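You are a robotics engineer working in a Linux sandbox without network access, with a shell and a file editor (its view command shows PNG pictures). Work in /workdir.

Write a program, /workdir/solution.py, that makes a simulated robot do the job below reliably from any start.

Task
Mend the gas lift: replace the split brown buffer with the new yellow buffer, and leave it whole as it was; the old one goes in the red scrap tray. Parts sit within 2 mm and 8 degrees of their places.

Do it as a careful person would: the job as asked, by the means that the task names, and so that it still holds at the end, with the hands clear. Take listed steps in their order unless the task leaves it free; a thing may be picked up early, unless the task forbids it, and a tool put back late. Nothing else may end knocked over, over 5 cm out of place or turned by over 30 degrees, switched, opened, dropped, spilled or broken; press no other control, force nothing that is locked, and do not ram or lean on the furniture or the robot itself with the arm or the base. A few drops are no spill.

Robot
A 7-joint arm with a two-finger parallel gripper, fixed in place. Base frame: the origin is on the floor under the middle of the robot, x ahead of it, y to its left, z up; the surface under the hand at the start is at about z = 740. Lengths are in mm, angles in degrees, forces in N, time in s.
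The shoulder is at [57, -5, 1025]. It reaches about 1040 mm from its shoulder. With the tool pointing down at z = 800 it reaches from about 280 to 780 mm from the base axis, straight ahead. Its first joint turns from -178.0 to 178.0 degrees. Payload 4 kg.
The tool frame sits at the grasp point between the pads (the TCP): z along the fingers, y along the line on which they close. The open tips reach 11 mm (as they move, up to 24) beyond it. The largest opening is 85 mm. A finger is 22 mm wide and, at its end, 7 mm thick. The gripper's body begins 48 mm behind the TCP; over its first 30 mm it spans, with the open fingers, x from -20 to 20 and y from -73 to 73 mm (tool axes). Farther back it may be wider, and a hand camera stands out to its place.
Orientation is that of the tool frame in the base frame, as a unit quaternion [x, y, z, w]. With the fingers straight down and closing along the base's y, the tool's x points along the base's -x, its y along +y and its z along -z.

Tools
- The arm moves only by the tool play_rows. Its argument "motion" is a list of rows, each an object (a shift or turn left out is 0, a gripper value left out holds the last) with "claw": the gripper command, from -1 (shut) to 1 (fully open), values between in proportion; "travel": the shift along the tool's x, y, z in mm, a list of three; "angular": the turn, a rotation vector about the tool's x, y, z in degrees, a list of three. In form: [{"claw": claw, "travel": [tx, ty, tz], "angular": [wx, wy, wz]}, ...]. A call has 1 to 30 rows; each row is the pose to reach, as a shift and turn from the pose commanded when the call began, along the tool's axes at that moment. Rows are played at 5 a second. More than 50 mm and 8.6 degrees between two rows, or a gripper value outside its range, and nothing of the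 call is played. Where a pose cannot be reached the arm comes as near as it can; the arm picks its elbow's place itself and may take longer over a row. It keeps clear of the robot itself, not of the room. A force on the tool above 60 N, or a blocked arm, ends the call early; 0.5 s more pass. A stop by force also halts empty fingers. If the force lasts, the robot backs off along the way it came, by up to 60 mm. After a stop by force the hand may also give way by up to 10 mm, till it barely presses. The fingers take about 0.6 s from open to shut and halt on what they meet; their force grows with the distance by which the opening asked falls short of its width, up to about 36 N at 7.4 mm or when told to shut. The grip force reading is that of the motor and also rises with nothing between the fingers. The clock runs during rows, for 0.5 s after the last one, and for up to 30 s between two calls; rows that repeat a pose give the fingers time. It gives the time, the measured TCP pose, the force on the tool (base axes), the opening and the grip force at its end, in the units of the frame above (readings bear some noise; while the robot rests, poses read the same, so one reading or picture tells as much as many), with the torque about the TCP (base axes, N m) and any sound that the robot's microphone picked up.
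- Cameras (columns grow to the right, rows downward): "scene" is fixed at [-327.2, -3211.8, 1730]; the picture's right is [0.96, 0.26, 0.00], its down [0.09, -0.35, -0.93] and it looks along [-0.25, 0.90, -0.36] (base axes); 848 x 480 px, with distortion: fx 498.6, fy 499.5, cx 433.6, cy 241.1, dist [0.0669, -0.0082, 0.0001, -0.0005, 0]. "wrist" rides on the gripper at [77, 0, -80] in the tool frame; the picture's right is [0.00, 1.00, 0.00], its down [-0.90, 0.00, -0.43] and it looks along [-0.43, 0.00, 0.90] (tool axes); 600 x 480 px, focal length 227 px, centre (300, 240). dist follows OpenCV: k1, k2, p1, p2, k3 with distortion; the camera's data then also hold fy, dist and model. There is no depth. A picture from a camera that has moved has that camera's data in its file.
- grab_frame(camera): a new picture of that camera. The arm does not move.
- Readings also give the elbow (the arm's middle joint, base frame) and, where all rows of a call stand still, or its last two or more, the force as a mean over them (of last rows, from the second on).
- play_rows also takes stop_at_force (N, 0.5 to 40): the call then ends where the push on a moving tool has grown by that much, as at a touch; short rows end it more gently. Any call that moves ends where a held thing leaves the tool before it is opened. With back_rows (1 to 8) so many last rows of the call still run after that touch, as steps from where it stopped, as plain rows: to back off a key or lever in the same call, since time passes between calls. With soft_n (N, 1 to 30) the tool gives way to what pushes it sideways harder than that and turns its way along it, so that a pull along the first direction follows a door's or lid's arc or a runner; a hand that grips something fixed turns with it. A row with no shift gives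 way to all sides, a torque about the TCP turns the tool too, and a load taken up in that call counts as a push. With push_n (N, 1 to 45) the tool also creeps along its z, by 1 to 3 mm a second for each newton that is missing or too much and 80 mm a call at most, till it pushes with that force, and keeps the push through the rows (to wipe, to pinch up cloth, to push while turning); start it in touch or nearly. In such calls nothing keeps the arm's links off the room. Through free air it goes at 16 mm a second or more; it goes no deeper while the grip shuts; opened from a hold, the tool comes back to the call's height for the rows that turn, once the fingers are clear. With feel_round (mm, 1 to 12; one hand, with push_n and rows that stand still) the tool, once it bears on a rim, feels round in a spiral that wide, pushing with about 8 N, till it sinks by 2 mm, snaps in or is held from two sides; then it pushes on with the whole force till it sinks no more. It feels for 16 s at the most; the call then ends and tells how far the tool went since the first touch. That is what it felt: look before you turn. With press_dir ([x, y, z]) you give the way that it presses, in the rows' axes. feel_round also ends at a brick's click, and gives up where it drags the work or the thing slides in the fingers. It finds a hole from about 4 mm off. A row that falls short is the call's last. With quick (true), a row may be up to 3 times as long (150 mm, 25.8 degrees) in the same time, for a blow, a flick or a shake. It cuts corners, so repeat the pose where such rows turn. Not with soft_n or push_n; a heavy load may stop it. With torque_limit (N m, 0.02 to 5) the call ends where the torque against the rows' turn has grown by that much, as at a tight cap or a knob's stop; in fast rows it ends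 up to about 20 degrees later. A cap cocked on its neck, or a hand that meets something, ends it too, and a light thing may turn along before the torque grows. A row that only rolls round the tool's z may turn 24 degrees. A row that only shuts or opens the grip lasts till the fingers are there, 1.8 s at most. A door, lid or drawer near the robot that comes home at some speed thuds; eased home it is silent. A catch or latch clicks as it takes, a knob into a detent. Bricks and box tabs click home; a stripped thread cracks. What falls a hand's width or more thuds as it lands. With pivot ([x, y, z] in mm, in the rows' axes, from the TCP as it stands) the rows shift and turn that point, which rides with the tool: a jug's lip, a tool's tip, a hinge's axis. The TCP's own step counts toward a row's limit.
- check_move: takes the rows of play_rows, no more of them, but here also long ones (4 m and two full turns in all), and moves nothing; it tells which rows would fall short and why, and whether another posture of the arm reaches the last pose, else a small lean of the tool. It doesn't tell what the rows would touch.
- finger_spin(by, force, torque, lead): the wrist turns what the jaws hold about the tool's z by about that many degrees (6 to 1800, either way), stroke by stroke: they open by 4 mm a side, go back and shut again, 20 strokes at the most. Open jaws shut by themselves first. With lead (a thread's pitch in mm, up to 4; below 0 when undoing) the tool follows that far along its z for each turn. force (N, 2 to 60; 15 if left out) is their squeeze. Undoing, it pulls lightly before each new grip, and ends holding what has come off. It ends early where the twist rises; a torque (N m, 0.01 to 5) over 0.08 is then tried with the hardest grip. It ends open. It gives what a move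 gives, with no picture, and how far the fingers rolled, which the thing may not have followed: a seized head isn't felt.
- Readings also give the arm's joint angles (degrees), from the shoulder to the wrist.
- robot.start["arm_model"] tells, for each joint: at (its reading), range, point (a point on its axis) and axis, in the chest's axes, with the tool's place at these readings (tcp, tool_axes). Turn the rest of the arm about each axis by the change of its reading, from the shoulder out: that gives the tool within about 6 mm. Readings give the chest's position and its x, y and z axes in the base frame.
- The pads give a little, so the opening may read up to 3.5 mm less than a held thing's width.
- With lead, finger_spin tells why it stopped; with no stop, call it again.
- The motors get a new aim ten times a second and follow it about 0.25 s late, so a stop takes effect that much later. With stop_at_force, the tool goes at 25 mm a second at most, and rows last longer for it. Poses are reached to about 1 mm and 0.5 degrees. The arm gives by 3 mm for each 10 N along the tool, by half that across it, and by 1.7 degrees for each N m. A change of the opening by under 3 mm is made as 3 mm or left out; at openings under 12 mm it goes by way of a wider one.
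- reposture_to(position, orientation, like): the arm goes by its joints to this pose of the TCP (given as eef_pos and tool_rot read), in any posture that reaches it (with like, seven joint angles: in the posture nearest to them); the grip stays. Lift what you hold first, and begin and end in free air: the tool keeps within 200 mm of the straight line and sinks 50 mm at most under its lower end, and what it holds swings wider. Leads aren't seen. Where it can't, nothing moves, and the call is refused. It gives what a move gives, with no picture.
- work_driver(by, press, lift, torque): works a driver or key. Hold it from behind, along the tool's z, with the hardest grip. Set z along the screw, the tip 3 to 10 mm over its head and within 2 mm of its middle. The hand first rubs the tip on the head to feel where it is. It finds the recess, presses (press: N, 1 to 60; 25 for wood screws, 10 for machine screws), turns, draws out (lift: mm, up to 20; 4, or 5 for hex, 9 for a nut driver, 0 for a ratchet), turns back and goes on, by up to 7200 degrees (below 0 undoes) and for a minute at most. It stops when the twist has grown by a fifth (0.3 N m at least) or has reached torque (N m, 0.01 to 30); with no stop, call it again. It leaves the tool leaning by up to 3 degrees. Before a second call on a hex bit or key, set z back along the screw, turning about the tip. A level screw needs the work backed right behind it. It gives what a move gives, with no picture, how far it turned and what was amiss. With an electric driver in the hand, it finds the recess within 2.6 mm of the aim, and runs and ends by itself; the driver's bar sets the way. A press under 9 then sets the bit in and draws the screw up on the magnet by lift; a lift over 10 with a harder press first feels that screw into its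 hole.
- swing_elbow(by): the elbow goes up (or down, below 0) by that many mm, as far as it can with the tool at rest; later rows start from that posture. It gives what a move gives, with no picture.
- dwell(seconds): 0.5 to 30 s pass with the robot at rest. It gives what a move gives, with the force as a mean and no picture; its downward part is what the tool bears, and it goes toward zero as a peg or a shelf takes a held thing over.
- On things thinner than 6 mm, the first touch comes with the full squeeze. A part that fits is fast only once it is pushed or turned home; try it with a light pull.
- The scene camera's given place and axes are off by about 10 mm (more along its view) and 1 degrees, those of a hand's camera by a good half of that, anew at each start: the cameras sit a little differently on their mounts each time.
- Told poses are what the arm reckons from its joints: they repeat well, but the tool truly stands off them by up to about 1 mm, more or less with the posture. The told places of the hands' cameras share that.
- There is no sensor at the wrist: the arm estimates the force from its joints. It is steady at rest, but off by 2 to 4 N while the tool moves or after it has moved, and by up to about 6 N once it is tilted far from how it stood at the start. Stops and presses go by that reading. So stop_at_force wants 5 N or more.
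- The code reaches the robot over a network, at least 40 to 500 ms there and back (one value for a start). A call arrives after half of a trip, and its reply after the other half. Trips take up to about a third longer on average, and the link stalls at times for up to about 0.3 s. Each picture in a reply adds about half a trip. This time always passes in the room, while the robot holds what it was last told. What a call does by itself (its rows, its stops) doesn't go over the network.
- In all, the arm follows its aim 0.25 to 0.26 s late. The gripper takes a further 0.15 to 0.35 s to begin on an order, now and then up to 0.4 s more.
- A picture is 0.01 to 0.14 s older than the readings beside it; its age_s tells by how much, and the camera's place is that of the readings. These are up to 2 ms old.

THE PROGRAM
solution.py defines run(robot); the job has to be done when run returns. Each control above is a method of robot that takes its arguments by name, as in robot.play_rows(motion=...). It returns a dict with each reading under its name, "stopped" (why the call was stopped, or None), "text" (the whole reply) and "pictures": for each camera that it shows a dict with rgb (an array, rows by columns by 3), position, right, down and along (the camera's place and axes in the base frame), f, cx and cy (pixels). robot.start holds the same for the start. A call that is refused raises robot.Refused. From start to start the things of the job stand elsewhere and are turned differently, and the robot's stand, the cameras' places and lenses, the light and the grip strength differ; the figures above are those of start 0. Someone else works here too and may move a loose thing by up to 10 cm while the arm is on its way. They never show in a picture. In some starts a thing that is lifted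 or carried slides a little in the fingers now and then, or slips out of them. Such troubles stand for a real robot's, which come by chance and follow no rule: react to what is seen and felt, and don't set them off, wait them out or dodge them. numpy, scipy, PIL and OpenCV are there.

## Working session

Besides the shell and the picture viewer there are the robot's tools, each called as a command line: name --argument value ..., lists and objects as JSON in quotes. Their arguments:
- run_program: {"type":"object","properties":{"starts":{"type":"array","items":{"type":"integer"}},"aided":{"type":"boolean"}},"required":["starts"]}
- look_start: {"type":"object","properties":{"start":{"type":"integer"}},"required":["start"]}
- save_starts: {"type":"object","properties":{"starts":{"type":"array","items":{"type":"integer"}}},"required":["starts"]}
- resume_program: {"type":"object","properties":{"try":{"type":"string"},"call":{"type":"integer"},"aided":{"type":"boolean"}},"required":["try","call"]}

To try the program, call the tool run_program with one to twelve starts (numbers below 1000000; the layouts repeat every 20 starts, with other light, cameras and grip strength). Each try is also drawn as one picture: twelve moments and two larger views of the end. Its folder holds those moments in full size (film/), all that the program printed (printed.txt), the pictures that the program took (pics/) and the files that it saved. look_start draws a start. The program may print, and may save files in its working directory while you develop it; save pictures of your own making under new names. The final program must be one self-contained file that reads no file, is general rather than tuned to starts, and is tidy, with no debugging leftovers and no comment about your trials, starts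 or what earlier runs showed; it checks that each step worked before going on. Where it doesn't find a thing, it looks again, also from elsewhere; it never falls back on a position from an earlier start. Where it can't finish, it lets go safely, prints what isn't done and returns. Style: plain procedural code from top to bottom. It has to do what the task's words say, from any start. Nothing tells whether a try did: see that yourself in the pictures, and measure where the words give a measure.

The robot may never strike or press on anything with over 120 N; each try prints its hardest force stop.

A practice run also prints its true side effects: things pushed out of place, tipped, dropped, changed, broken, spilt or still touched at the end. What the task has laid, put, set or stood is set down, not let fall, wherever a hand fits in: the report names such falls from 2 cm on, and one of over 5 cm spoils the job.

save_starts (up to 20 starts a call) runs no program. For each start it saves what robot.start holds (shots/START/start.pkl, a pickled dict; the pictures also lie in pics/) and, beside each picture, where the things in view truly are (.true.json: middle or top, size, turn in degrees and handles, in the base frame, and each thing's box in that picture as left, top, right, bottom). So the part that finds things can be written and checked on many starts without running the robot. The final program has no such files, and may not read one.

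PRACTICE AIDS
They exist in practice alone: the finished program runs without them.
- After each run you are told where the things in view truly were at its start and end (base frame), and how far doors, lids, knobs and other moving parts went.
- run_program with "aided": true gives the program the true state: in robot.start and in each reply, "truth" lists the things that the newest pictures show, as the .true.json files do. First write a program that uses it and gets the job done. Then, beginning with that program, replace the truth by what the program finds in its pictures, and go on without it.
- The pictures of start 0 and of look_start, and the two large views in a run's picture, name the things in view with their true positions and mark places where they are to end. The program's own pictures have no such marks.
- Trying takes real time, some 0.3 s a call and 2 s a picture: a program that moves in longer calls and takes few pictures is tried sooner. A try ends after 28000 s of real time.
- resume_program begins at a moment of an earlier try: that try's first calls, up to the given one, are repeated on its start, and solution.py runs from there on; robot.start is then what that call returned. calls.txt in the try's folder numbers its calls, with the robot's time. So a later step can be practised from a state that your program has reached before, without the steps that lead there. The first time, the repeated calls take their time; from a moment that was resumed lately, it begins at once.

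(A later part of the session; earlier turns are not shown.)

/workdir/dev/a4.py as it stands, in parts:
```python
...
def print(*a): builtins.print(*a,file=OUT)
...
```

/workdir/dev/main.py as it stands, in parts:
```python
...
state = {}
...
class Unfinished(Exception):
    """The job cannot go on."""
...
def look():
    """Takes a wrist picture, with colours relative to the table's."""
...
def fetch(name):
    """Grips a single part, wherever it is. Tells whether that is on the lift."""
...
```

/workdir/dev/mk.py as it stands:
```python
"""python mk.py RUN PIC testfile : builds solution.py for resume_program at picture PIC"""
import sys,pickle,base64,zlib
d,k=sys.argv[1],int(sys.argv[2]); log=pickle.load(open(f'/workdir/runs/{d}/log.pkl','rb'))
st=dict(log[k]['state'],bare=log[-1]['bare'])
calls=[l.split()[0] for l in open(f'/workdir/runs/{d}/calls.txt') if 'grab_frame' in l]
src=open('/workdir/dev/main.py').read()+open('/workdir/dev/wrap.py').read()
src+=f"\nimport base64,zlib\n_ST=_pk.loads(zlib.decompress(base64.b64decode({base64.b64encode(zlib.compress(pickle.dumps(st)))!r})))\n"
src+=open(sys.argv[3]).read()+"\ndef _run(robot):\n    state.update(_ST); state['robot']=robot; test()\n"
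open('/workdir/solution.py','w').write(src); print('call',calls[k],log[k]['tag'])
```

```bash
cd /workdir/dev; python summ.py ../runs/029* | cut -c1-220
```

```text
029_start112 grip 25.7 wc wc - - wc wc - w wcw ['pop', 'thud', 'snap'] [[555.56, -0.16]] | L tub:0.56 R boa:0.45 T old :0.44 T tube:0.47
029_start113 grip 39.7 wc wc - - wc wc - w wcw ['pop', 'thud', 'snap'] [[557.17, 0.07]] | L tub:0.5 R boa:0.51 T ('wa:0.54 T cap:0.57 T old :0.5 T tube:0.45
      PIC 76 put_cap_back/put_on_lift/thread_on_lift/thread slide cap [ 0.2 -0.2 -5.4] [0.4, 0.76]
029_start114 grip 37.5 wc wc - - wc wc - w wcw ['pop', 'thud', 'snap'] [[605.07, 149.85]] | H cap:0.57 L tub:0.45 R boa:0.49 T cap:0.58 T old :0.44 T tube:0.41
029_start115 grip 31.7 wc wc - - wc wc - w wcw ['pop', 'thud', 'snap'] [[655.36, 99.03]] | L tub:0.51 R boa:0.54 T old :0.49 T tube:0.46
029_start116 grip 37.6 wc wc - - wc wc - w wcw ['pop', 'thud', 'snap'] [[556.89, 150.96]] | L tub:0.49 R boa:0.52 T old :0.48 T tube:0.42
029_start117 grip 37.4 wc wc - - wc wc - w wcw ['pop', 'thud', 'snap'] [[605.07, 100.01]] | L tub:0.53 R boa:0.43 T old :0.46 T tube:0.43
029_start118 grip 32.4 wc wc - - wc wc - w wcw ['pop', 'thud', 'snap'] [[656.1, 98.53]] | L tub:0.5 R boa:0.46 T old :0.52 T tube:0.41
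      PIC 18 take_tube_off/thread_on_peg/thread slide tube [-0.1 -1.3 -0.9] [0.72]
029_start119 grip 27.5 wc wc - - wc wc - w wcw ['pop', 'thud', 'snap'] [[554.92, 150.36]] | L tub:0.46 R boa:0.48 T cap:0.51 T old :0.5 T tube:0.35
029_start120 grip 35.5 wc wc - - wc wc - w wcw ['pop', 'thud', 'snap'] [[555.01, 48.93]] | L tub:0.57 R boa:0.48 T old :0.42 T tube:0.43
      PIC 18 take_tube_off/thread_on_peg/thread slide tube [-0.   0.3 -2.6] [0.18, 0.77]
029_start121 grip 25.3 wc wc - - wc wc - w wcw ['pop', 'thud', 'snap'] [[556.96, 148.32]] | L tub:0.5 R boa:0.5 T old :0.47 T tube:0.43
      PIC 70 put_tube_back/put_on_lift/thread_on_lift/thread slide tube [ 0.   0.4 -4. ] [0.19, 0.72]
029_start122 grip 30.5 wc wc - - wc wc - w wcw ['pop', 'thud', 'snap'] [[605.76, 48.89]] | L tub:0.55 R boa:0.53 T old :0.47 T tube:0.4
      PIC 18 take_tube_off/thread_on_peg/thread slide tube [ 0.4 -1.2 -0.8] [0.62]
029_start123 grip 36.6 wc wc - - wc wc - w wcw ['pop', 'thud', 'snap'] [[606.91, 150.03]] | L tub:0.48 R boa:0.48 T old :0.49 T tube:0.42
      PIC 18 take_tube_off/thread_on_peg/thread slide tube [ 0.2 -0.  -2.7] [0.19, 0.77]
```

```bash
cd /workdir; python - <<'E'
p='dev/main.py'; s=open(p).read()
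import re
print([ (i+1,l.strip()) for i,l in enumerate(s.split('\n')) if '{name}' in l])
E
python -m pyflakes dev/main.py 2>&1 | head; awk 'length>120' dev/main.py | wc -l
```

```text
[(416, "raise Setback(f'{name} slipped out of the fingers')"), (538, "raise Unfinished(f'{name} is nowhere to be seen')"), (564, "raise Unfinished(f'{name} does not stay in sight')"), (572, "raise Setback(f'the fingers met something beside {name}')"), (580, "raise Setback(f'the fingers did not close on {name}')"), (643, "raise Setback(f'{name} does not stand where it was put')"), (706, "raise Setback(f'{name} does not go on')"), (901, "raise Setback(f'{name} is not seated')")]
python3.13: No module named pyflakes
0
```

run_program --starts '[2024,3125,4226,5327,6428,7529,8630,9731,10832,11933,13034,14135]' --aided true

```text
start 2024: the program ran to its end; ended at 53 s after 35 calls; force stops 0; side effects: gl cap is still touched; picture: runs/030_start2024/film.png
truly, at the start (base frame, mm): yellow buffer middle [683.0, -45.0, 751.0], turned -165.0 degrees; outer tube middle [706.0, 50.0, 852.0], turned -90.0 degrees; retaining cap middle [706.0, 50.0, 920.0], turned -90.0 degrees; scrap top [917.0, -81.0, 744.0], turned -75.0 degrees
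truly, at the end (base frame, mm): outer tube middle [706.0, 50.0, 852.0], turned -90.0 degrees; retaining cap middle [706.0, 50.0, 920.0], turned -91.0 degrees; scrap top [917.0, -81.0, 744.0], turned -75.0 degrees; parking board middle [676.0, 270.0, 759.0], turned -90.0 degrees; red scrap tray middle [917.0, -81.0, 757.0], turned -75.0 degrees; leaflet middle [954.0, 358.0, 873.0], turned -86.0 degrees
!! Unfinished the arm was stopped: stopped in row 2: the arm was blocked; the commanded pose is now the measured one
!! Unfinished the arm was stopped: stopped in row 2: the arm was blocked; the commanded pose is now the measured one
Could not get clear: the arm was stopped: stopped in row 2: the arm was blocked; the commanded pose is now the measured one.
Stopped because the arm was stopped: stopped in row 2: the arm was blocked; the commanded pose is now the measured one. Not done: take cap off, take tube off, park tube, take bearing off, scrap old buffer, fit new buffer, put bearing back, put tube back, put cap back, press cap home.

start 3125: the program ran to its end; ended at 426 s after 263 calls; force stops 0; side effects: none; picture: runs/030_start3125/film.png
truly, at the start (base frame, mm): yellow buffer middle [546.0, 140.0, 751.0], turned -22.0 degrees; outer tube middle [656.0, 100.0, 852.0], turned -90.0 degrees; retaining cap middle [656.0, 100.0, 920.0], turned -90.0 degrees
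truly, at the end (base frame, mm): outer tube middle [656.0, 100.0, 852.0], turned -120.0 degrees; retaining cap middle [656.0, 100.0, 920.0], turned -90.0 degrees; split brown buffer middle [708.0, -38.0, 755.0], turned -90.0 degrees; scrap top [707.0, -37.0, 744.0], turned 10.0 degrees; red scrap tray middle [707.0, -37.0, 757.0], turned 10.0 degrees; parking board middle [626.0, 320.0, 759.0], turned -90.0 degrees; leaflet middle [831.0, 369.0, 873.0], turned -106.0 degrees
The gas lift has its new buffer and is whole again; the old buffer is in the scrap tray.

start 4226: the program ran to its end; ended at 84 s after 45 calls; force stops 0; side effects: none; picture: runs/030_start4226/film.png
truly, at the start (base frame, mm): yellow buffer middle [664.0, 7.0, 751.0], turned 73.0 degrees; outer tube middle [656.0, 150.0, 852.0], turned -90.0 degrees; retaining cap middle [656.0, 150.0, 920.0], turned -90.0 degrees; scrap top [611.0, -151.0, 744.0], turned 15.0 degrees; red scrap tray middle [611.0, -151.0, 757.0], turned 15.0 degrees
truly, at the end (base frame, mm): yellow buffer middle [664.0, 7.0, 751.0], turned 73.0 degrees; outer tube middle [656.0, 150.0, 852.0], turned -90.0 degrees; retaining cap middle [486.0, 142.0, 747.0], turned -91.0 degrees; parking board middle [626.0, 370.0, 759.0], turned -90.0 degrees; red scrap tray middle [611.0, -151.0, 757.0], turned 15.0 degrees
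!! Unfinished the arm was stopped: stopped in row 2: the arm was blocked; the commanded pose is now the measured one
Stopped because the arm was stopped: stopped in row 2: the arm was blocked; the commanded pose is now the measured one. Not done: take cap off, take tube off, park tube, take bearing off, scrap old buffer, fit new buffer, put bearing back, put tube back, put cap back, press cap home.

start 5327: the program ran to its end; ended at 384 s after 244 calls; force stops 0; side effects: none; picture: runs/030_start5327/film.png
truly, at the start (base frame, mm): yellow buffer middle [405.0, 73.0, 751.0], turned -37.0 degrees; outer tube middle [556.0, 150.0, 852.0], turned -90.0 degrees; retaining cap middle [556.0, 150.0, 920.0], turned -90.0 degrees; scrap top [604.0, -99.0, 744.0], turned -160.0 degrees
truly, at the end (base frame, mm): outer tube middle [557.0, 150.0, 852.0], turned -94.0 degrees; retaining cap middle [556.0, 150.0, 920.0], turned -90.0 degrees; split brown buffer middle [604.0, -100.0, 755.0], turned -75.0 degrees; scrap top [604.0, -99.0, 744.0], turned -160.0 degrees; parking board middle [526.0, 370.0, 759.0], turned -90.0 degrees; red scrap tray middle [604.0, -99.0, 757.0], turned -160.0 degrees; leaflet middle [798.0, 403.0, 873.0], turned -76.0 degrees
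The gas lift has its new buffer and is whole again; the old buffer is in the scrap tray.

start 6428: the program ran to its end; ended at 410 s after 258 calls; force stops 0; side effects: none; picture: runs/030_start6428/film.png
truly, at the start (base frame, mm): yellow buffer middle [656.0, -64.0, 751.0], turned 80.0 degrees; outer tube middle [556.0, 100.0, 852.0], turned -90.0 degrees; retaining cap middle [556.0, 100.0, 920.0], turned -90.0 degrees; scrap top [469.0, -98.0, 744.0], turned 112.0 degrees
truly, at the end (base frame, mm): outer tube middle [556.0, 100.0, 852.0], turned -90.0 degrees; retaining cap middle [556.0, 100.0, 920.0], turned -90.0 degrees; split brown buffer middle [468.0, -98.0, 755.0], turned -165.0 degrees; scrap top [469.0, -98.0, 744.0], turned 112.0 degrees; red scrap tray middle [469.0, -98.0, 757.0], turned 112.0 degrees; parking board middle [526.0, 320.0, 759.0], turned -90.0 degrees; leaflet middle [819.0, 368.0, 873.0], turned -73.0 degrees
The gas lift has its new buffer and is whole again; the old buffer is in the scrap tray.

start 7529: the program ran to its end; ended at 358 s after 246 calls; force stops 0; side effects: none; picture: runs/030_start7529/film.png
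truly, at the start (base frame, mm): yellow buffer middle [700.0, 29.0, 751.0], turned -25.0 degrees; outer tube middle [606.0, 150.0, 852.0], turned -90.0 degrees; retaining cap middle [606.0, 150.0, 920.0], turned -90.0 degrees; scrap top [454.0, 40.0, 744.0], turned -33.0 degrees
truly, at the end (base frame, mm): outer tube middle [606.0, 150.0, 852.0], turned -90.0 degrees; retaining cap middle [606.0, 150.0, 920.0], turned -90.0 degrees; split brown buffer middle [456.0, 42.0, 755.0], turned -105.0 degrees; scrap top [454.0, 40.0, 744.0], turned -33.0 degrees; red scrap tray middle [454.0, 40.0, 757.0], turned -33.0 degrees; parking board middle [576.0, 370.0, 759.0], turned -90.0 degrees
The gas lift has its new buffer and is whole again; the old buffer is in the scrap tray.

start 8630: the program ran to its end; ended at 402 s after 254 calls; force stops 0; side effects: none; picture: runs/030_start8630/film.png
truly, at the start (base frame, mm): yellow buffer middle [646.0, -157.0, 751.0], turned -10.0 degrees; outer tube middle [606.0, 50.0, 852.0], turned -90.0 degrees; parking board middle [576.0, 270.0, 759.0], turned -90.0 degrees
truly, at the end (base frame, mm): outer tube middle [606.0, 50.0, 852.0], turned -90.0 degrees; retaining cap middle [606.0, 50.0, 920.0], turned -77.0 degrees; split brown buffer middle [764.0, -103.0, 755.0], turned -75.0 degrees; scrap top [763.0, -102.0, 744.0], turned -113.0 degrees; red scrap tray middle [763.0, -102.0, 757.0], turned -113.0 degrees; leaflet middle [768.0, 306.0, 873.0], turned -88.0 degrees; parking board middle [576.0, 270.0, 759.0], turned -90.0 degrees
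The gas lift has its new buffer and is whole again; the old buffer is in the scrap tray.

start 9731: the program ran to its end; ended at 356 s after 259 calls; force stops 0; side effects: none; picture: runs/030_start9731/film.png
truly, at the start (base frame, mm): yellow buffer middle [647.0, -72.0, 751.0], turned 121.0 degrees; outer tube middle [556.0, 150.0, 852.0], turned -90.0 degrees; retaining cap middle [556.0, 150.0, 920.0], turned -90.0 degrees; scrap top [429.0, -10.0, 744.0], turned -124.0 degrees
truly, at the end (base frame, mm): outer tube middle [556.0, 151.0, 852.0], turned -90.0 degrees; retaining cap middle [556.0, 150.0, 920.0], turned -90.0 degrees; split brown buffer middle [430.0, -9.0, 755.0], turned -105.0 degrees; scrap top [429.0, -10.0, 744.0], turned -124.0 degrees; red scrap tray middle [429.0, -10.0, 757.0], turned -124.0 degrees; parking board middle [526.0, 370.0, 759.0], turned -90.0 degrees; leaflet middle [835.0, 381.0, 873.0], turned -95.0 degrees
The gas lift has its new buffer and is whole again; the old buffer is in the scrap tray.

start 10832: the program ran to its end; ended at 430 s after 300 calls; force stops 0; side effects: none; picture: runs/030_start10832/film.png
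truly, at the start (base frame, mm): yellow buffer middle [436.0, -110.0, 751.0], turned -142.0 degrees; outer tube middle [556.0, 0.0, 852.0], turned -90.0 degrees; retaining cap middle [556.0, 0.0, 920.0], turned -90.0 degrees; scrap top [605.0, -158.0, 744.0], turned 106.0 degrees
truly, at the end (base frame, mm): outer tube middle [556.0, 0.0, 852.0], turned 14.0 degrees; retaining cap middle [556.0, 0.0, 920.0], turned -90.0 degrees; split brown buffer middle [605.0, -157.0, 755.0], turned -90.0 degrees; scrap top [605.0, -158.0, 744.0], turned 106.0 degrees; red scrap tray middle [605.0, -158.0, 757.0], turned 106.0 degrees; leaflet middle [795.0, 172.0, 873.0], turned -91.0 degrees; parking board middle [526.0, 220.0, 759.0], turned -90.0 degrees
!! Setback tube slipped out of the fingers
The gas lift has its new buffer and is whole again; the old buffer is in the scrap tray.

start 11933: the program ran to its end; ended at 413 s after 244 calls; force stops 0; side effects: none; picture: runs/030_start11933/film.png
truly, at the start (base frame, mm): yellow buffer middle [434.0, -72.0, 751.0], turned 158.0 degrees; outer tube middle [556.0, 0.0, 852.0], turned -90.0 degrees; retaining cap middle [556.0, 0.0, 920.0], turned -90.0 degrees; scrap top [655.0, -147.0, 744.0], turned -101.0 degrees
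truly, at the end (base frame, mm): outer tube middle [556.0, 0.0, 852.0], turned -92.0 degrees; retaining cap middle [556.0, 0.0, 920.0], turned -99.0 degrees; split brown buffer middle [656.0, -147.0, 755.0], turned -90.0 degrees; scrap top [655.0, -147.0, 744.0], turned -101.0 degrees; red scrap tray middle [655.0, -147.0, 757.0], turned -101.0 degrees; parking board middle [526.0, 220.0, 759.0], turned -90.0 degrees; leaflet middle [839.0, 243.0, 873.0], turned -102.0 degrees
The gas lift has its new buffer and is whole again; the old buffer is in the scrap tray.

start 13034: the program ran to its end; ended at 350 s after 254 calls; force stops 0; side effects: none; picture: runs/030_start13034/film.png
truly, at the start (base frame, mm): yellow buffer middle [505.0, -30.0, 751.0], turned 83.0 degrees; outer tube middle [606.0, 150.0, 852.0], turned -90.0 degrees; retaining cap middle [606.0, 150.0, 920.0], turned -90.0 degrees; scrap top [732.0, -73.0, 744.0], turned -120.0 degrees
truly, at the end (base frame, mm): outer tube middle [606.0, 150.0, 852.0], turned -87.0 degrees; retaining cap middle [606.0, 150.0, 920.0], turned -92.0 degrees; split brown buffer middle [732.0, -73.0, 755.0], turned -75.0 degrees; scrap top [732.0, -73.0, 744.0], turned -120.0 degrees; parking board middle [576.0, 370.0, 759.0], turned -90.0 degrees; red scrap tray middle [732.0, -73.0, 757.0], turned -120.0 degrees; leaflet middle [845.0, 414.0, 873.0], turned -110.0 degrees
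The gas lift has its new buffer and is whole again; the old buffer is in the scrap tray.

start 14135: the program ran to its end; ended at 454 s after 250 calls; force stops 0; side effects: none; picture: runs/030_start14135/film.png
truly, at the start (base frame, mm): outer tube middle [656.0, 100.0, 852.0], turned -90.0 degrees; retaining cap middle [656.0, 100.0, 920.0], turned -90.0 degrees; scrap top [789.0, -37.0, 744.0], turned 141.0 degrees
truly, at the end (base frame, mm): outer tube middle [656.0, 101.0, 852.0], turned -90.0 degrees; retaining cap middle [656.0, 100.0, 920.0], turned -103.0 degrees; split brown buffer middle [789.0, -37.0, 755.0], turned -75.0 degrees; scrap top [789.0, -37.0, 744.0], turned 141.0 degrees; red scrap tray middle [789.0, -37.0, 757.0], turned 141.0 degrees; parking board middle [626.0, 320.0, 759.0], turned -90.0 degrees
The gas lift has its new buffer and is whole again; the old buffer is in the scrap tray.
```

```bash
cd /workdir/dev; python summ.py ../runs/030* | cut -c1-200
```

```text
030_start10832 grip 31.6 wc wc - - wc wc - w wcw ['pop', 'thud', 'thud', 'snap'] [[554.78, 0.05]] | L tub:0.58 R boa:0.49 T fall:0.28 T old :0.46 T tube:0.43
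      PIC 18 take_tube_off/thread_on_peg/thread slide tube [ 0.2 -0.1 -2.7] [0.2, 0.76]
      26 park_tube/park/carry/travel/move 134.7 [387.1, 220.6, 930.7] F [-0.4, -1.0, 0.9] w 0.7 g 2.8 stopped in row 10: the held thing left the tool; the comm
      PIC 26 park_tube/fetch/take !! Setback tube slipped out of the fingers
      PIC 27 park_tube/fetch/come_over not recognised ('tube', False, [387.1, 220.6, 860.0, 0.0, 0.0, 0.0], [0.04, 0.34, 0.21, 0.26, 0.25])
      PIC 28 park_tube/fetch/come_over/search_for not recognised ('tube', False, None, [0.21, 0.23, 0.3, 0.13, 0.22, 0.27, 0.32, 0.12])
      PIC 77 put_tube_back/put_on_lift/thread_on_lift/thread slide tube [ -0.   -1.2 -31.4] [0.19, 0.7]
030_start11933 grip 32.5 wc wc - - wc wc - w wcw ['pop', 'thud', 'snap'] [[554.67, -0.35]] | L tub:0.51 R boa:0.5 T old :0.43 T tube:0.45
      PIC 18 take_tube_off/thread_on_peg/thread slide tube [ 0.1  0.1 -2.4] [0.26, 0.74]
030_start13034 grip 24.8 wc wc - - wc wc - w wcw ['pop', 'thud', 'snap'] [[607.4, 150.1]] | H cap:0.56 L tub:0.49 R boa:0.47 T cap:0.58 T old :0.41 T tube:0.42
      19 take_tube_off/thread_on_peg/thread/move 102.1 [575.4, 371.3, 850.2] F [0.0, -0.7, -0.7] w 48.6 g 23.7 stopped in row 16: the force on the tool changed
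      73 put_cap_back/put_on_lift/thread_on_lift/thread/move 332.9 [606.6, 149.2, 939.8] F [-1.1, -1.9, 2.1] w 18.9 g 23.5 stopped in row 9: the force on the t
030_start14135 grip 36.4 wc wc - - wc wc - w wcw ['pop', 'thud', 'snap'] [[654.82, 98.78]] | L tub:0.49 R boa:0.47 T cap:0.59 T old :0.52 T tube:0.36
      PIC 18 take_tube_off/thread_on_peg/thread slide tube [-0.3 -1.2 -0.9] [0.69]
      PIC 70 put_cap_back/put_on_lift/thread_on_lift/thread slide cap [ 0.1 -0.3 -5.2] [0.65, 0.79]
030_start2024 grip 33.5  [] [[705.28, 50.23]] | R boa:0.59
      11 take_cap_off/park/carry/travel/move 51.1 [706.7, 49.5, 939.6] F [-0.2, -0.3, 0.6] w 19.1 g 32.4 stopped in row 2: the arm was blocked; the commanded p
      PIC 11 take_cap_off/fetch/take !! Unfinished the arm was stopped: stopped in row 2: the arm was blocked; the commanded pose is now the measured one
      11 let_go_safely/park/carry/travel/move 52.7 [706.5, 49.6, 939.7] F [-0.9, -0.7, 0.5] w 19.1 g 32.8 stopped in row 2: the arm was blocked; the commanded 
      PIC 11 take_cap_off/fetch/take !! Unfinished the arm was stopped: stopped in row 2: the arm was blocked; the commanded pose is now the measured one
030_start3125 grip 36.5 wc wc - - wc wc - w wcw ['pop', 'thud', 'snap'] [[654.99, 99.7]] | L tub:0.5 R boa:0.51 T old :0.49 T tube:0.45
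030_start4226 grip 38.3  ['pop'] [[656.92, 149.67]] | 
      11 take_cap_off/park/carry/travel/move 58.9 [656.7, 149.6, 940.6] F [2.7, -2.6, -7.0] w 19.1 g 37.9 stopped in row 2: the arm was blocked; the commanded 
      PIC 11 take_cap_off/fetch/take !! Unfinished the arm was stopped: stopped in row 2: the arm was blocked; the commanded pose is now the measured one
030_start5327 grip 36.7 wc wc - - wc wc - w wcw ['pop', 'thud', 'snap'] [[556.29, 148.68]] | L tub:0.45 R boa:0.39 T cap:0.48 T old :0.42 T tube:0.31
      PIC 18 take_tube_off/thread_on_peg/thread slide tube [ 0.2 -1.  -1.1] [0.66]
030_start6428 grip 43.7 wc wc - - wc wc - w wcw ['pop', 'thud', 'snap'] [[557.0, 102.06]] | L tub:0.49 R boa:0.47 T old :0.43 T tube:0.34
      75 put_cap_back/put_on_lift/thread_on_lift/thread/move 388.9 [556.8, 100.8, 940.9] F [-0.2, -1.1, 1.1] w 18.8 g 42.5 stopped in row 9: the force on the t
030_start7529 grip 32.5 wc wc - - wc wc - w wcw ['pop', 'thud', 'snap'] [[605.05, 150.74]] | L tub:0.55 R boa:0.5 T old :0.5 T tube:0.44
030_start8630 grip 41.4 wc wc - - wc wc - w wcw ['pop', 'thud', 'snap'] [[604.41, 50.14]] | L tub:0.48 R boa:0.5 T cap:0.52 T old :0.41 T tube:0.41
030_start9731 grip 41.6 wc wc - - wc wc - w wcw ['pop', 'thud', 'snap'] [[555.12, 148.76]] | L tub:0.46 R boa:0.44 T cap:0.59 T old :0.41 T tube:0.45
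      PIC 18 take_tube_off/thread_on_peg/thread slide tube [-0.  -1.4 -1. ] [0.68]
```

```bash
cd /workdir/runs; for d in 030_start2024 030_start4226 030_start3125 030_start6428; do echo $d; grep -A9 "^PIC 10 " $d/log.txt | cut -c1-250; done; echo; grep -h -A3 "take ('cap'" 02[289]*/log.txt 030*/log.txt | grep "take_cap_off/move" | cut -c1-150 | awk '{print $5,$7,$8,$9,$13,$14,$15,$16}' | head -60 | column -c 200
```

```text
030_start2024
PIC 10 take_cap_off/fetch/is_seated/look_at_lift
   > on_lift ('cap', True, [1.0])
  take_cap_off/fetch/take/move 46.2 [706.2, 49.7, 939.1] F [-1.4, 0.3, 2.0] w 37.7 g 0.1  
  take_cap_off/fetch/take/set_fingers 47.4 [705.9, 49.6, 939.0] F [-2.7, -0.6, 2.6] w 18.8 g 33.5  
PIC 11 take_cap_off/fetch/take
   > take ('cap', 'grasp', [0.13, -0.02, -12.12], 'vs', [0.0, 0.14, -12.12], [0.65])
  take_cap_off/move 49.5 [706.1, 49.7, 939.1] F [3.2, -0.1, -14.0] w 18.8 g 32.9  
   > free_spot [540.0, 60.0]
  take_cap_off/park/carry/travel/move 51.1 [706.7, 49.5, 939.6] F [-0.2, -0.3, 0.6] w 19.1 g 32.4 stopped in row 2: the arm was blocked; the commanded pose is 
!! Unfinished the arm was stopped: stopped in row 2: the arm was blocked; the commanded pose is now the measured one
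030_start4226
PIC 10 take_cap_off/fetch/is_seated/look_at_lift
   > on_lift ('cap', True, [0.96])
  take_cap_off/fetch/take/move 52.5 [656.0, 149.7, 939.8] F [-0.1, -1.4, -2.8] w 36.3 g 0.1  
  take_cap_off/fetch/take/set_fingers 54.0 [655.8, 149.5, 940.2] F [0.1, -1.0, -2.1] w 18.9 g 37.8  
PIC 11 take_cap_off/fetch/take
   > take ('cap', 'grasp', [-0.22, 0.27, -12.99], 'vs', [0.19, 0.18, -12.99], [0.77])
  take_cap_off/move 57.0 [656.0, 149.6, 940.2] F [6.5, 0.9, -22.4] w 18.9 g 38.0  
   > free_spot [480.0, 140.0]
  take_cap_off/park/carry/travel/move 58.9 [656.7, 149.6, 940.6] F [2.7, -2.6, -7.0] w 19.1 g 37.9 stopped in row 2: the arm was blocked; the commanded pose is 
!! Unfinished the arm was stopped: stopped in row 2: the arm was blocked; the commanded pose is now the measured one
030_start3125
PIC 10 take_cap_off/fetch/is_seated/look_at_lift
   > on_lift ('cap', True, [0.9])
  take_cap_off/fetch/take/move 57.2 [655.9, 98.9, 938.8] F [1.0, 2.1, 2.7] w 37.6 g 0.0  
  take_cap_off/fetch/take/set_fingers 58.6 [656.3, 98.8, 939.3] F [1.9, 2.0, 2.9] w 18.8 g 36.4  
PIC 11 take_cap_off/fetch/take
   > take ('cap', 'grasp', [0.11, 0.23, -12.37], 'vs', [0.26, -0.04, -12.37], [0.73])
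  take_cap_off/move 62.0 [656.3, 99.7, 955.6] F [0.6, -0.8, 1.7] w 18.8 g 35.7  {'heard': 'pop'}
   > free_spot [500.0, 0.0]
  take_cap_off/park/carry/travel/move 63.9 [656.9, 99.4, 972.0] F [1.6, 0.3, -0.3] w 18.8 g 35.0  
  take_cap_off/park/carry/travel/move 67.1 [499.1, 0.2, 971.8] F [1.6, -1.1, 0.9] w 18.8 g 35.8  
030_start6428
PIC 10 take_cap_off/fetch/is_seated/look_at_lift
   > on_lift ('cap', True, [0.99])
  take_cap_off/fetch/take/move 57.2 [556.7, 101.8, 938.5] F [0.4, -1.3, -0.9] w 36.8 g 0.1  
  take_cap_off/fetch/take/set_fingers 58.5 [556.5, 101.9, 938.5] F [0.3, -1.2, -1.0] w 18.8 g 43.0  
PIC 11 take_cap_off/fetch/take
   > take ('cap', 'grasp', [-0.38, -0.77, -11.55], 'vs', [0.05, -0.57, -11.55], [0.67])
  take_cap_off/move 61.1 [556.3, 102.0, 957.0] F [-0.2, 1.5, -1.2] w 18.8 g 42.9  {'heard': 'pop'}
   > free_spot [380.0, 100.0]
  take_cap_off/park/carry/travel/move 62.1 [557.0, 101.8, 969.9] F [-0.7, 0.5, -1.8] w 18.8 g 42.7  
  take_cap_off/park/carry/travel/move 65.3 [379.0, 100.1, 970.0] F [0.5, 0.3, -1.9] w 18.8 g 42.6  
bash: column: command not found
```

```bash
cd /workdir/runs; ls 030_start2024; sed -n 28,36p 030_start2024/calls.txt | cut -c1-400; grep -h -A2 "take ('cap'" 02[289]*/log.txt 030*/log.txt | grep "take_cap_off/move" | awk '{printf "%s %s %s | ", $5,$9,$15}'; echo; grep -n "grab_frame" 030_start2024/calls.txt | tail -2 | cut -c1-100;  grep -n "grab_frame" 030_start4226/calls.txt | sed -n 11,13p | cut -c1-100
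```

```text
calls.txt
film
film.png
log.pkl
log.txt
pics
printed.txt
solution.py
28 44.5 s play_rows
29 44.6 s grab_frame
30 46.2 s play_rows
31 47.4 s play_rows
32 47.5 s grab_frame
33 49.5 s play_rows
34 51.1 s play_rows
35 52.7 s play_rows
957.2] -1.0] 'pop'} | 957.6] -2.0] 'pop'} | 957.1] -0.1] 'pop'} | 957.1] -0.3] 'pop'} | 957.2] 0.9] 'pop'} | 957.7] -0.1] 'pop'} | 957.6] -2.6] 'pop'} | 957.3] -1.5] 'pop'} | 957.6] 0.1] 'pop'} | 957.5] 0.5] 'pop'} | 957.9] -3.1] 'pop'} | 956.8] -0.5] 'pop'} | 956.9] -1.0] 'pop'} | 957.2] -0.6] 'pop'} | 957.1] -1.6] 'pop'} | 958.2] 0.4] 'pop'} | 957.8] 0.6] 'pop'} | 957.5] -0.5] 'pop'} | 957.0] 0.9] 'pop'} | 956.9] -1.3] 'pop'} | 957.7] -1.2] 'pop'} | 957.7] -0.3] 'pop'} | 955.5] -0.3] 'pop'} | 957.3] -1.0] 'pop'} | 956.9] -0.8] 'pop'} | 957.4] -1.2] 'pop'} | 957.3] -0.3] 'pop'} | 957.7] -2.1] 'pop'} | 957.4] -1.8] 'pop'} | 957.3] -2.5] 'pop'} | 956.6] -1.5] 'pop'} | 955.3] -0.1] 'pop'} | 956.9] -0.2] 'pop'} | 957.7] -1.0] 'pop'} | 956.7] -0.1] 'pop'} | 956.9] 0.3] 'pop'} | 939.1] -14.0]  | 955.6] 1.7] 'pop'} | 940.2] -22.4]  | 957.4] 1.3] 'pop'} | 957.0] -1.2] 'pop'} | 956.9] -1.2] 'pop'} | 957.5] -0.4] 'pop'} | 957.7] -0.1] 'pop'} | 
29:29 44.6 s grab_frame
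32:32 47.5 s grab_frame
29:29 50.4 s grab_frame
32:32 54.5 s grab_frame
43:43 80.3 s grab_frame
```

```bash
cd /workdir/dev; cat > x2.py <<'E'
def test():
    R=state['robot']
    def show(tag,r): print(tag,r['t'],r['eef_pos'],r['wrist_force'],r['gripper_width'],r['stopped'],r.get('heard'))
    for k in range(10):
        r=R.play_rows(motion=[{'travel':[0,0,-2]}]); show('step',r)
        if r.get('heard'): break
    print(r['text'][:900])
E
python mk.py 030_start2024 11 x2.py
```

```text
call 32 take_cap_off/fetch/take
```

resume_program --try "030_start2024" --call 32 --aided true

```text
start 2024: the program crashed; ended at 55 s after 10 calls; force stops 0; side effects: gl cap is still touched; picture: runs/031_start2024/film.png
truly, at the start (base frame, mm): yellow buffer middle [683.0, -45.0, 751.0], turned -165.0 degrees; outer tube middle [706.0, 50.0, 852.0], turned -90.0 degrees; retaining cap middle [706.0, 50.0, 920.0], turned -90.0 degrees; scrap top [917.0, -81.0, 744.0], turned -75.0 degrees
truly, at the end (base frame, mm): outer tube middle [706.0, 50.0, 852.0], turned -90.0 degrees; retaining cap middle [706.0, 50.0, 920.0], turned -89.0 degrees; scrap top [917.0, -81.0, 744.0], turned -75.0 degrees; parking board middle [676.0, 270.0, 759.0], turned -90.0 degrees; red scrap tray middle [917.0, -81.0, 757.0], turned -75.0 degrees; leaflet middle [954.0, 358.0, 873.0], turned -86.0 degrees
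step 48.3 [705.8, 49.4, 939.1] [-1.2, -0.5, -1.5] 18.8 None None
step 49.1 [705.8, 49.4, 939.1] [-1.0, -0.4, -6.6] 18.8 None None
step 49.9 [705.8, 49.5, 939.1] [-1.2, -0.3, -10.9] 18.8 None None
step 50.6 [705.9, 49.5, 939.1] [-0.8, -0.4, -14.0] 18.8 None None
step 51.4 [705.9, 49.6, 939.1] [-0.3, -0.5, -13.6] 18.8 None None
step 52.2 [705.9, 49.6, 939.2] [0.6, -0.5, -13.7] 18.8 None None
step 53.0 [706.0, 49.7, 939.2] [1.0, -0.4, -13.0] 18.8 None None
step 53.8 [706.0, 49.7, 939.2] [1.8, -0.5, -13.4] 18.8 None None
step 54.5 [706.1, 49.7, 939.2] [2.6, -0.4, -14.3] 18.8 None None
step 55.3 [706.1, 49.7, 939.3] [3.2, -0.3, -14.0] 18.8 None None
t: 55.3
eef_pos: [706.1, 49.7, 939.3]
tool_rot: [0.706, 0.708, -0.005, -0.006]
wrist_force: [3.2, -0.3, -14.0]
ft_torque: [0.13, -0.4, 0.1]
gripper_width: 18.8
grip_force: 33.2
joint angles: [1.3, 54.2, -9.6, 40.6, 7.6, 86.5, 82.6]
elbow: [400.9, 2.2, 1271.9]
joints allow a turn about the tool's z of: [270.0, -100.0]
chest position: [0.6, 0.0, 1024.9]
chest axes: [[1.0, 0.0, -0.0005], [0.0, 1.0, 0.0], [0.0005, 0.0, 1.0]]
Traceback (most recent call last):
  File "solution.py", line 1070, in run
    _L['log'][-1]['bare']=state['bare']
    ~~~~~~~~~^^^^
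IndexError: list index out of range
```

```bash
cd /workdir/dev; cat > x2.py <<'E'
def test():
    R=state['robot']; look()
    def show(tag,r): print(tag,r['t'],r['eef_pos'],r['wrist_force'],r['gripper_width'],r['stopped'],r.get('heard'),r['joint angles'] if 'joint angles' in r else [k for k in r if 'joint' in k]); return r.get('heard')
    r=R.play_rows(motion=[{'claw':-1}]*10,push_n=40,press_dir=[0,0,-1])
    if show('push',r): return
    r=R.play_rows(motion=[{'travel':[0,0,3]},{'travel':[0,0,3]}]); show('back',r)
    for by in (-60,-60,-60,-60):
        r=R.swing_elbow(by=by); show('swing',r); print(r['elbow'])
        r=R.play_rows(motion=[{'travel':[0,0,-3*i]} for i in range(1,6)])
        if show('pull',r): return
        r=R.play_rows(motion=[{'travel':[0,0,3*i]} for i in range(1,6)]); show('back',r)
E
python mk.py 030_start2024 11 x2.py
```

```text
call 32 take_cap_off/fetch/take
```

resume_program --try "030_start2024" --call 32 --aided true

```text
start 2024: the program ran to its end; ended at 73 s after 15 calls; force stops 0; side effects: gl cap is still touched; picture: runs/032_start2024/film.png
truly, at the start (base frame, mm): yellow buffer middle [683.0, -45.0, 751.0], turned -165.0 degrees; outer tube middle [706.0, 50.0, 852.0], turned -90.0 degrees; retaining cap middle [706.0, 50.0, 920.0], turned -90.0 degrees; scrap top [917.0, -81.0, 744.0], turned -75.0 degrees
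truly, at the end (base frame, mm): outer tube middle [706.0, 50.0, 852.0], turned -90.0 degrees; retaining cap middle [706.0, 50.0, 920.0], turned -95.0 degrees; scrap top [917.0, -81.0, 744.0], turned -75.0 degrees; parking board middle [676.0, 270.0, 759.0], turned -90.0 degrees; red scrap tray middle [917.0, -81.0, 757.0], turned -75.0 degrees; leaflet middle [954.0, 358.0, 873.0], turned -86.0 degrees
push 50.8 [707.0, 49.6, 939.8] [0.7, -1.3, 0.7] 19.1 stopped in row 10: the arm was blocked; the commanded pose is now the measured one None [1.7, 57.4, -9.4, 33.7, 7.5, 92.6, 83.3]
back 51.7 [706.9, 49.6, 939.9] [0.6, -1.5, 3.3] 19.1 None None [1.7, 57.3, -9.4, 34.0, 7.6, 92.4, 83.3]
swing 54.5 [706.9, 49.6, 939.8] [0.9, -1.6, 5.1] 19.1 None None [-8.8, 66.8, -68.4, 32.6, 58.6, 101.8, 68.3]
[438.1, -68.1, 1196.0]
pull 56.1 [707.2, 49.6, 939.8] [-0.9, -1.3, -14.4] 19.1 None None [-8.1, 67.1, -68.0, 30.8, 58.4, 102.8, 69.3]
back 57.7 [706.9, 49.6, 939.9] [0.4, -2.2, 0.4] 19.1 None None [-8.8, 66.6, -67.9, 32.7, 58.0, 101.6, 68.4]
swing 59.8 [706.9, 49.6, 939.9] [0.9, -2.3, 2.6] 19.1 None None [-8.6, 75.7, -104.9, 32.7, 93.1, 113.1, 64.6]
[459.0, -74.1, 1135.0]
pull 61.4 [707.2, 49.5, 939.9] [0.5, -0.8, -14.3] 19.1 None None [-8.4, 73.4, -95.5, 30.7, 84.3, 110.7, 66.0]
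back 62.9 [706.9, 49.6, 940.0] [1.0, -1.8, 1.8] 19.1 None None [-9.4, 72.3, -91.2, 32.8, 79.8, 108.5, 65.1]
swing 64.7 [706.9, 49.6, 940.0] [1.5, -2.2, 2.7] 19.1 None None [-7.4, 78.6, -117.5, 33.2, 105.9, 117.3, 64.8]
[466.0, -68.1, 1114.0]
pull 66.3 [707.2, 49.6, 940.1] [-0.7, -1.1, -14.4] 19.1 None None [-7.7, 76.2, -107.9, 31.0, 96.5, 114.5, 65.6]
back 67.9 [706.9, 49.6, 940.1] [1.1, -2.2, 1.0] 19.1 None None [-9.2, 74.0, -98.3, 32.9, 86.6, 110.8, 64.6]
swing 69.4 [706.8, 49.6, 940.1] [1.3, -1.7, 2.2] 19.1 None None [-7.9, 77.7, -113.6, 33.2, 101.8, 116.0, 64.6]
[464.1, -70.9, 1120.1]
pull 71.0 [707.2, 49.6, 940.2] [-0.2, -1.2, -13.2] 19.1 None None [-7.8, 75.7, -105.7, 30.8, 94.4, 113.9, 65.7]
back 72.6 [706.9, 49.6, 940.2] [0.0, -2.4, 1.7] 19.1 None None [-9.3, 73.4, -95.9, 32.8, 84.3, 110.0, 64.7]
```

```bash
cd /workdir; cat dev/main.py dev/wrap.py > solution.py; cat >> solution.py <<'E'
def take_cap_off():
    fetch('cap'); R=state['robot']; f0=R.dwell(seconds=.5)['wrist_force'][2]; fs=[]
    for k in range(26):
        r=R.play_rows(motion=[{'travel':[0,0,-.7]}])
        if r.get('heard'): break
        fs.append(round(f0-r['wrist_force'][2],1))
    print('POP' if r.get('heard') else 'HELD',fs[-4:],len(fs)); state['held']=None
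    raise Unfinished('x')
def let_go_safely(): pass
E
```

```text
(no output)
```

run_program --starts '[200,201,207,208,211,212,213,216,219,220,232,233]' --aided true

```text
start 200: the program ran to its end; ended at 68 s after 42 calls; force stops 0; side effects: gl cap is still touched; picture: runs/033_start200/film.png
truly, at the start (base frame, mm): yellow buffer middle [665.0, -78.0, 751.0], turned 49.0 degrees; outer tube middle [556.0, 50.0, 852.0], turned -90.0 degrees; retaining cap middle [556.0, 50.0, 920.0], turned -90.0 degrees; scrap top [647.0, -198.0, 744.0], turned 33.0 degrees
truly, at the end (base frame, mm): yellow buffer middle [665.0, -78.0, 751.0], turned 49.0 degrees; outer tube middle [556.0, 50.0, 852.0], turned -90.0 degrees; retaining cap middle [556.0, 50.0, 925.0], turned -88.0 degrees; parking board middle [526.0, 270.0, 759.0], turned -90.0 degrees; red scrap tray middle [647.0, -198.0, 757.0], turned 33.0 degrees; leaflet middle [773.0, 391.0, 873.0], turned -77.0 degrees
POP [10.0, 11.9, 13.5, 13.6] 8
!! Unfinished x
Stopped because x. Not done: take cap off, take tube off, park tube, take bearing off, scrap old buffer, fit new buffer, put bearing back, put tube back, put cap back, press cap home.

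start 201: the program ran to its end; ended at 50 s after 41 calls; force stops 0; side effects: gl cap is still touched; picture: runs/033_start201/film.png
truly, at the start (base frame, mm): outer tube middle [556.0, 150.0, 852.0], turned -90.0 degrees; retaining cap middle [556.0, 150.0, 920.0], turned -90.0 degrees; scrap top [595.0, -125.0, 744.0], turned -60.0 degrees
truly, at the end (base frame, mm): outer tube middle [556.0, 150.0, 852.0], turned -90.0 degrees; retaining cap middle [556.0, 150.0, 924.0], turned -90.0 degrees; scrap top [595.0, -125.0, 744.0], turned -60.0 degrees; leaflet middle [782.0, 301.0, 873.0], turned -94.0 degrees; parking board middle [526.0, 370.0, 759.0], turned -90.0 degrees; red scrap tray middle [595.0, -125.0, 757.0], turned -60.0 degrees
POP [8.3, 11.2, 11.3, 13.0] 7
!! Unfinished x
Stopped because x. Not done: take cap off, take tube off, park tube, take bearing off, scrap old buffer, fit new buffer, put bearing back, put tube back, put cap back, press cap home.

start 207: the program ran to its end; ended at 72 s after 46 calls; force stops 0; side effects: gl cap is still touched; picture: runs/033_start207/film.png
truly, at the start (base frame, mm): yellow buffer middle [405.0, 73.0, 751.0], turned -37.0 degrees; outer tube middle [556.0, 150.0, 852.0], turned -90.0 degrees; retaining cap middle [556.0, 150.0, 920.0], turned -90.0 degrees; scrap top [604.0, -99.0, 744.0], turned -160.0 degrees; red scrap tray middle [604.0, -99.0, 757.0], turned -160.0 degrees
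truly, at the end (base frame, mm): yellow buffer middle [405.0, 73.0, 751.0], turned -37.0 degrees; outer tube middle [556.0, 150.0, 852.0], turned -90.0 degrees; retaining cap middle [556.0, 150.0, 929.0], turned -90.0 degrees; scrap top [604.0, -99.0, 744.0], turned -160.0 degrees; parking board middle [526.0, 370.0, 759.0], turned -90.0 degrees; red scrap tray middle [604.0, -99.0, 757.0], turned -160.0 degrees; leaflet middle [798.0, 403.0, 873.0], turned -76.0 degrees
POP [16.1, 17.3, 17.7, 19.7] 12
!! Unfinished x
Stopped because x. Not done: take cap off, take tube off, park tube, take bearing off, scrap old buffer, fit new buffer, put bearing back, put tube back, put cap back, press cap home.

start 208: the program ran to its end; ended at 59 s after 40 calls; force stops 0; side effects: gl cap is still touched; picture: runs/033_start208/film.png
truly, at the start (base frame, mm): yellow buffer middle [656.0, -64.0, 751.0], turned 80.0 degrees; outer tube middle [556.0, 100.0, 852.0], turned -90.0 degrees; retaining cap middle [556.0, 100.0, 920.0], turned -90.0 degrees; scrap top [469.0, -98.0, 744.0], turned 112.0 degrees; red scrap tray middle [469.0, -98.0, 757.0], turned 112.0 degrees
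truly, at the end (base frame, mm): yellow buffer middle [656.0, -64.0, 751.0], turned 80.0 degrees; outer tube middle [556.0, 100.0, 852.0], turned -90.0 degrees; retaining cap middle [556.0, 100.0, 927.0], turned -90.0 degrees; red scrap tray middle [469.0, -98.0, 757.0], turned 112.0 degrees; parking board middle [526.0, 320.0, 759.0], turned -90.0 degrees; leaflet middle [819.0, 368.0, 873.0], turned -73.0 degrees
POP [3.4, 6.2, 6.2, 9.2] 6
!! Unfinished x
Stopped because x. Not done: take cap off, take tube off, park tube, take bearing off, scrap old buffer, fit new buffer, put bearing back, put tube back, put cap back, press cap home.

start 211: the program ran to its end; ended at 60 s after 40 calls; force stops 0; side effects: gl cap is still touched; picture: runs/033_start211/film.png
truly, at the start (base frame, mm): yellow buffer middle [647.0, -72.0, 751.0], turned 121.0 degrees; outer tube middle [556.0, 150.0, 852.0], turned -90.0 degrees; retaining cap middle [556.0, 150.0, 920.0], turned -90.0 degrees; scrap top [429.0, -10.0, 744.0], turned -124.0 degrees
truly, at the end (base frame, mm): outer tube middle [556.0, 150.0, 852.0], turned -90.0 degrees; retaining cap middle [556.0, 150.0, 924.0], turned -90.0 degrees; scrap top [429.0, -10.0, 744.0], turned -124.0 degrees; red scrap tray middle [429.0, -10.0, 757.0], turned -124.0 degrees; parking board middle [526.0, 370.0, 759.0], turned -90.0 degrees; leaflet middle [835.0, 381.0, 873.0], turned -95.0 degrees
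POP [5.7, 9.1, 11.4, 11.3] 6
!! Unfinished x
Stopped because x. Not done: take cap off, take tube off, park tube, take bearing off, scrap old buffer, fit new buffer, put bearing back, put tube back, put cap back, press cap home.

start 212: the program ran to its end; ended at 58 s after 38 calls; force stops 0; side effects: gl cap is still touched; picture: runs/033_start212/film.png
truly, at the start (base frame, mm): yellow buffer middle [436.0, -110.0, 751.0], turned -142.0 degrees; outer tube middle [556.0, 0.0, 852.0], turned -90.0 degrees; retaining cap middle [556.0, 0.0, 920.0], turned -90.0 degrees; scrap top [605.0, -158.0, 744.0], turned 106.0 degrees
truly, at the end (base frame, mm): yellow buffer middle [436.0, -110.0, 751.0], turned -142.0 degrees; outer tube middle [556.0, 0.0, 852.0], turned -90.0 degrees; retaining cap middle [559.0, 0.0, 930.0], turned -90.0 degrees; red scrap tray middle [605.0, -158.0, 757.0], turned 106.0 degrees; parking board middle [526.0, 220.0, 759.0], turned -90.0 degrees; leaflet middle [795.0, 172.0, 873.0], turned -91.0 degrees
POP [2.5, 5.4, 6.3, 8.8] 4
!! Unfinished x
Stopped because x. Not done: take cap off, take tube off, park tube, take bearing off, scrap old buffer, fit new buffer, put bearing back, put tube back, put cap back, press cap home.

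start 213: the program ran to its end; ended at 66 s after 41 calls; force stops 0; side effects: gl cap is still touched; picture: runs/033_start213/film.png
truly, at the start (base frame, mm): yellow buffer middle [434.0, -72.0, 751.0], turned 158.0 degrees; outer tube middle [556.0, 0.0, 852.0], turned -90.0 degrees
truly, at the end (base frame, mm): yellow buffer middle [434.0, -72.0, 751.0], turned 158.0 degrees; outer tube middle [556.0, 0.0, 852.0], turned -90.0 degrees; retaining cap middle [556.0, -1.0, 924.0], turned -90.0 degrees; scrap top [655.0, -147.0, 744.0], turned -101.0 degrees; red scrap tray middle [655.0, -147.0, 757.0], turned -101.0 degrees; parking board middle [526.0, 220.0, 759.0], turned -90.0 degrees; leaflet middle [839.0, 243.0, 873.0], turned -102.0 degrees
POP [9.6, 11.8, 11.8, 13.6] 7
!! Unfinished x
Stopped because x. Not done: take cap off, take tube off, park tube, take bearing off, scrap old buffer, fit new buffer, put bearing back, put tube back, put cap back, press cap home.

start 216: the program ran to its end; ended at 81 s after 48 calls; force stops 0; side effects: gl cap is still touched; picture: runs/033_start216/film.png
truly, at the start (base frame, mm): yellow buffer middle [682.0, 17.0, 751.0], turned 65.0 degrees; outer tube middle [556.0, 150.0, 852.0], turned -90.0 degrees; retaining cap middle [556.0, 150.0, 920.0], turned -90.0 degrees; scrap top [539.0, -132.0, 744.0], turned -62.0 degrees
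truly, at the end (base frame, mm): yellow buffer middle [682.0, 17.0, 751.0], turned 65.0 degrees; outer tube middle [556.0, 150.0, 852.0], turned -90.0 degrees; retaining cap middle [555.0, 150.0, 928.0], turned -90.0 degrees; scrap top [539.0, -132.0, 744.0], turned -62.0 degrees; parking board middle [526.0, 370.0, 759.0], turned -90.0 degrees; red scrap tray middle [539.0, -132.0, 757.0], turned -62.0 degrees; leaflet middle [773.0, 399.0, 873.0], turned -83.0 degrees
POP [17.5, 19.3, 20.9, 20.8] 14
!! Unfinished x
Stopped because x. Not done: take cap off, take tube off, park tube, take bearing off, scrap old buffer, fit new buffer, put bearing back, put tube back, put cap back, press cap home.

start 219: the program ran to its end; ended at 67 s after 41 calls; force stops 0; side effects: gl cap is still touched; picture: runs/033_start219/film.png
truly, at the start (base frame, mm): yellow buffer middle [571.0, -123.0, 751.0], turned 177.0 degrees; outer tube middle [556.0, 150.0, 852.0], turned -90.0 degrees; retaining cap middle [556.0, 150.0, 920.0], turned -90.0 degrees
truly, at the end (base frame, mm): yellow buffer middle [571.0, -123.0, 751.0], turned 177.0 degrees; outer tube middle [556.0, 150.0, 852.0], turned -90.0 degrees; retaining cap middle [556.0, 150.0, 927.0], turned -90.0 degrees; scrap top [726.0, 1.0, 744.0], turned -130.0 degrees; parking board middle [526.0, 370.0, 759.0], turned -90.0 degrees; red scrap tray middle [726.0, 1.0, 757.0], turned -130.0 degrees; leaflet middle [733.0, 436.0, 873.0], turned -93.0 degrees
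POP [6.2, 8.6, 11.5, 12.3] 7
!! Unfinished x
Stopped because x. Not done: take cap off, take tube off, park tube, take bearing off, scrap old buffer, fit new buffer, put bearing back, put tube back, put cap back, press cap home.

start 220: the program ran to its end; ended at 50 s after 40 calls; force stops 0; side effects: gl cap is still touched; picture: runs/033_start220/film.png
truly, at the start (base frame, mm): yellow buffer middle [665.0, -78.0, 751.0], turned 49.0 degrees; outer tube middle [556.0, 50.0, 852.0], turned -90.0 degrees; retaining cap middle [556.0, 50.0, 920.0], turned -90.0 degrees; scrap top [647.0, -199.0, 744.0], turned 33.0 degrees; parking board middle [526.0, 270.0, 759.0], turned -90.0 degrees
truly, at the end (base frame, mm): yellow buffer middle [665.0, -78.0, 751.0], turned 49.0 degrees; outer tube middle [556.0, 50.0, 852.0], turned -90.0 degrees; retaining cap middle [556.0, 50.0, 924.0], turned -90.0 degrees; parking board middle [526.0, 270.0, 759.0], turned -90.0 degrees; red scrap tray middle [647.0, -199.0, 757.0], turned 33.0 degrees; leaflet middle [773.0, 391.0, 873.0], turned -77.0 degrees
POP [6.6, 9.1, 11.5, 11.5] 6
!! Unfinished x
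Stopped because x. Not done: take cap off, take tube off, park tube, take bearing off, scrap old buffer, fit new buffer, put bearing back, put tube back, put cap back, press cap home.

start 232: the program ran to its end; ended at 56 s after 40 calls; force stops 0; side effects: gl cap is still touched; picture: runs/033_start232/film.png
truly, at the start (base frame, mm): yellow buffer middle [436.0, -110.0, 751.0], turned -142.0 degrees; outer tube middle [556.0, 0.0, 852.0], turned -90.0 degrees; retaining cap middle [556.0, 0.0, 920.0], turned -90.0 degrees; scrap top [605.0, -158.0, 744.0], turned 106.0 degrees
truly, at the end (base frame, mm): yellow buffer middle [436.0, -110.0, 751.0], turned -142.0 degrees; outer tube middle [556.0, 0.0, 852.0], turned -90.0 degrees; retaining cap middle [556.0, 0.0, 923.0], turned -90.0 degrees; red scrap tray middle [605.0, -158.0, 757.0], turned 106.0 degrees; parking board middle [526.0, 220.0, 759.0], turned -90.0 degrees; leaflet middle [795.0, 173.0, 873.0], turned -91.0 degrees
POP [6.2, 9.1, 9.7, 11.7] 6
!! Unfinished x
Stopped because x. Not done: take cap off, take tube off, park tube, take bearing off, scrap old buffer, fit new buffer, put bearing back, put tube back, put cap back, press cap home.

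start 233: the program ran to its end; ended at 61 s after 43 calls; force stops 0; side effects: gl cap is still touched; picture: runs/033_start233/film.png
truly, at the start (base frame, mm): yellow buffer middle [434.0, -72.0, 751.0], turned 158.0 degrees; outer tube middle [556.0, 0.0, 852.0], turned -90.0 degrees; scrap top [655.0, -147.0, 744.0], turned -101.0 degrees
truly, at the end (base frame, mm): yellow buffer middle [434.0, -72.0, 751.0], turned 158.0 degrees; outer tube middle [556.0, 0.0, 852.0], turned -90.0 degrees; retaining cap middle [556.0, 0.0, 925.0], turned -90.0 degrees; scrap top [655.0, -147.0, 744.0], turned -101.0 degrees; red scrap tray middle [655.0, -147.0, 757.0], turned -101.0 degrees; parking board middle [526.0, 220.0, 759.0], turned -90.0 degrees; leaflet middle [839.0, 243.0, 873.0], turned -102.0 degrees
POP [12.0, 13.8, 13.8, 15.4] 9
!! Unfinished x
Stopped because x. Not done: take cap off, take tube off, park tube, take bearing off, scrap old buffer, fit new buffer, put bearing back, put tube back, put cap back, press cap home.
```

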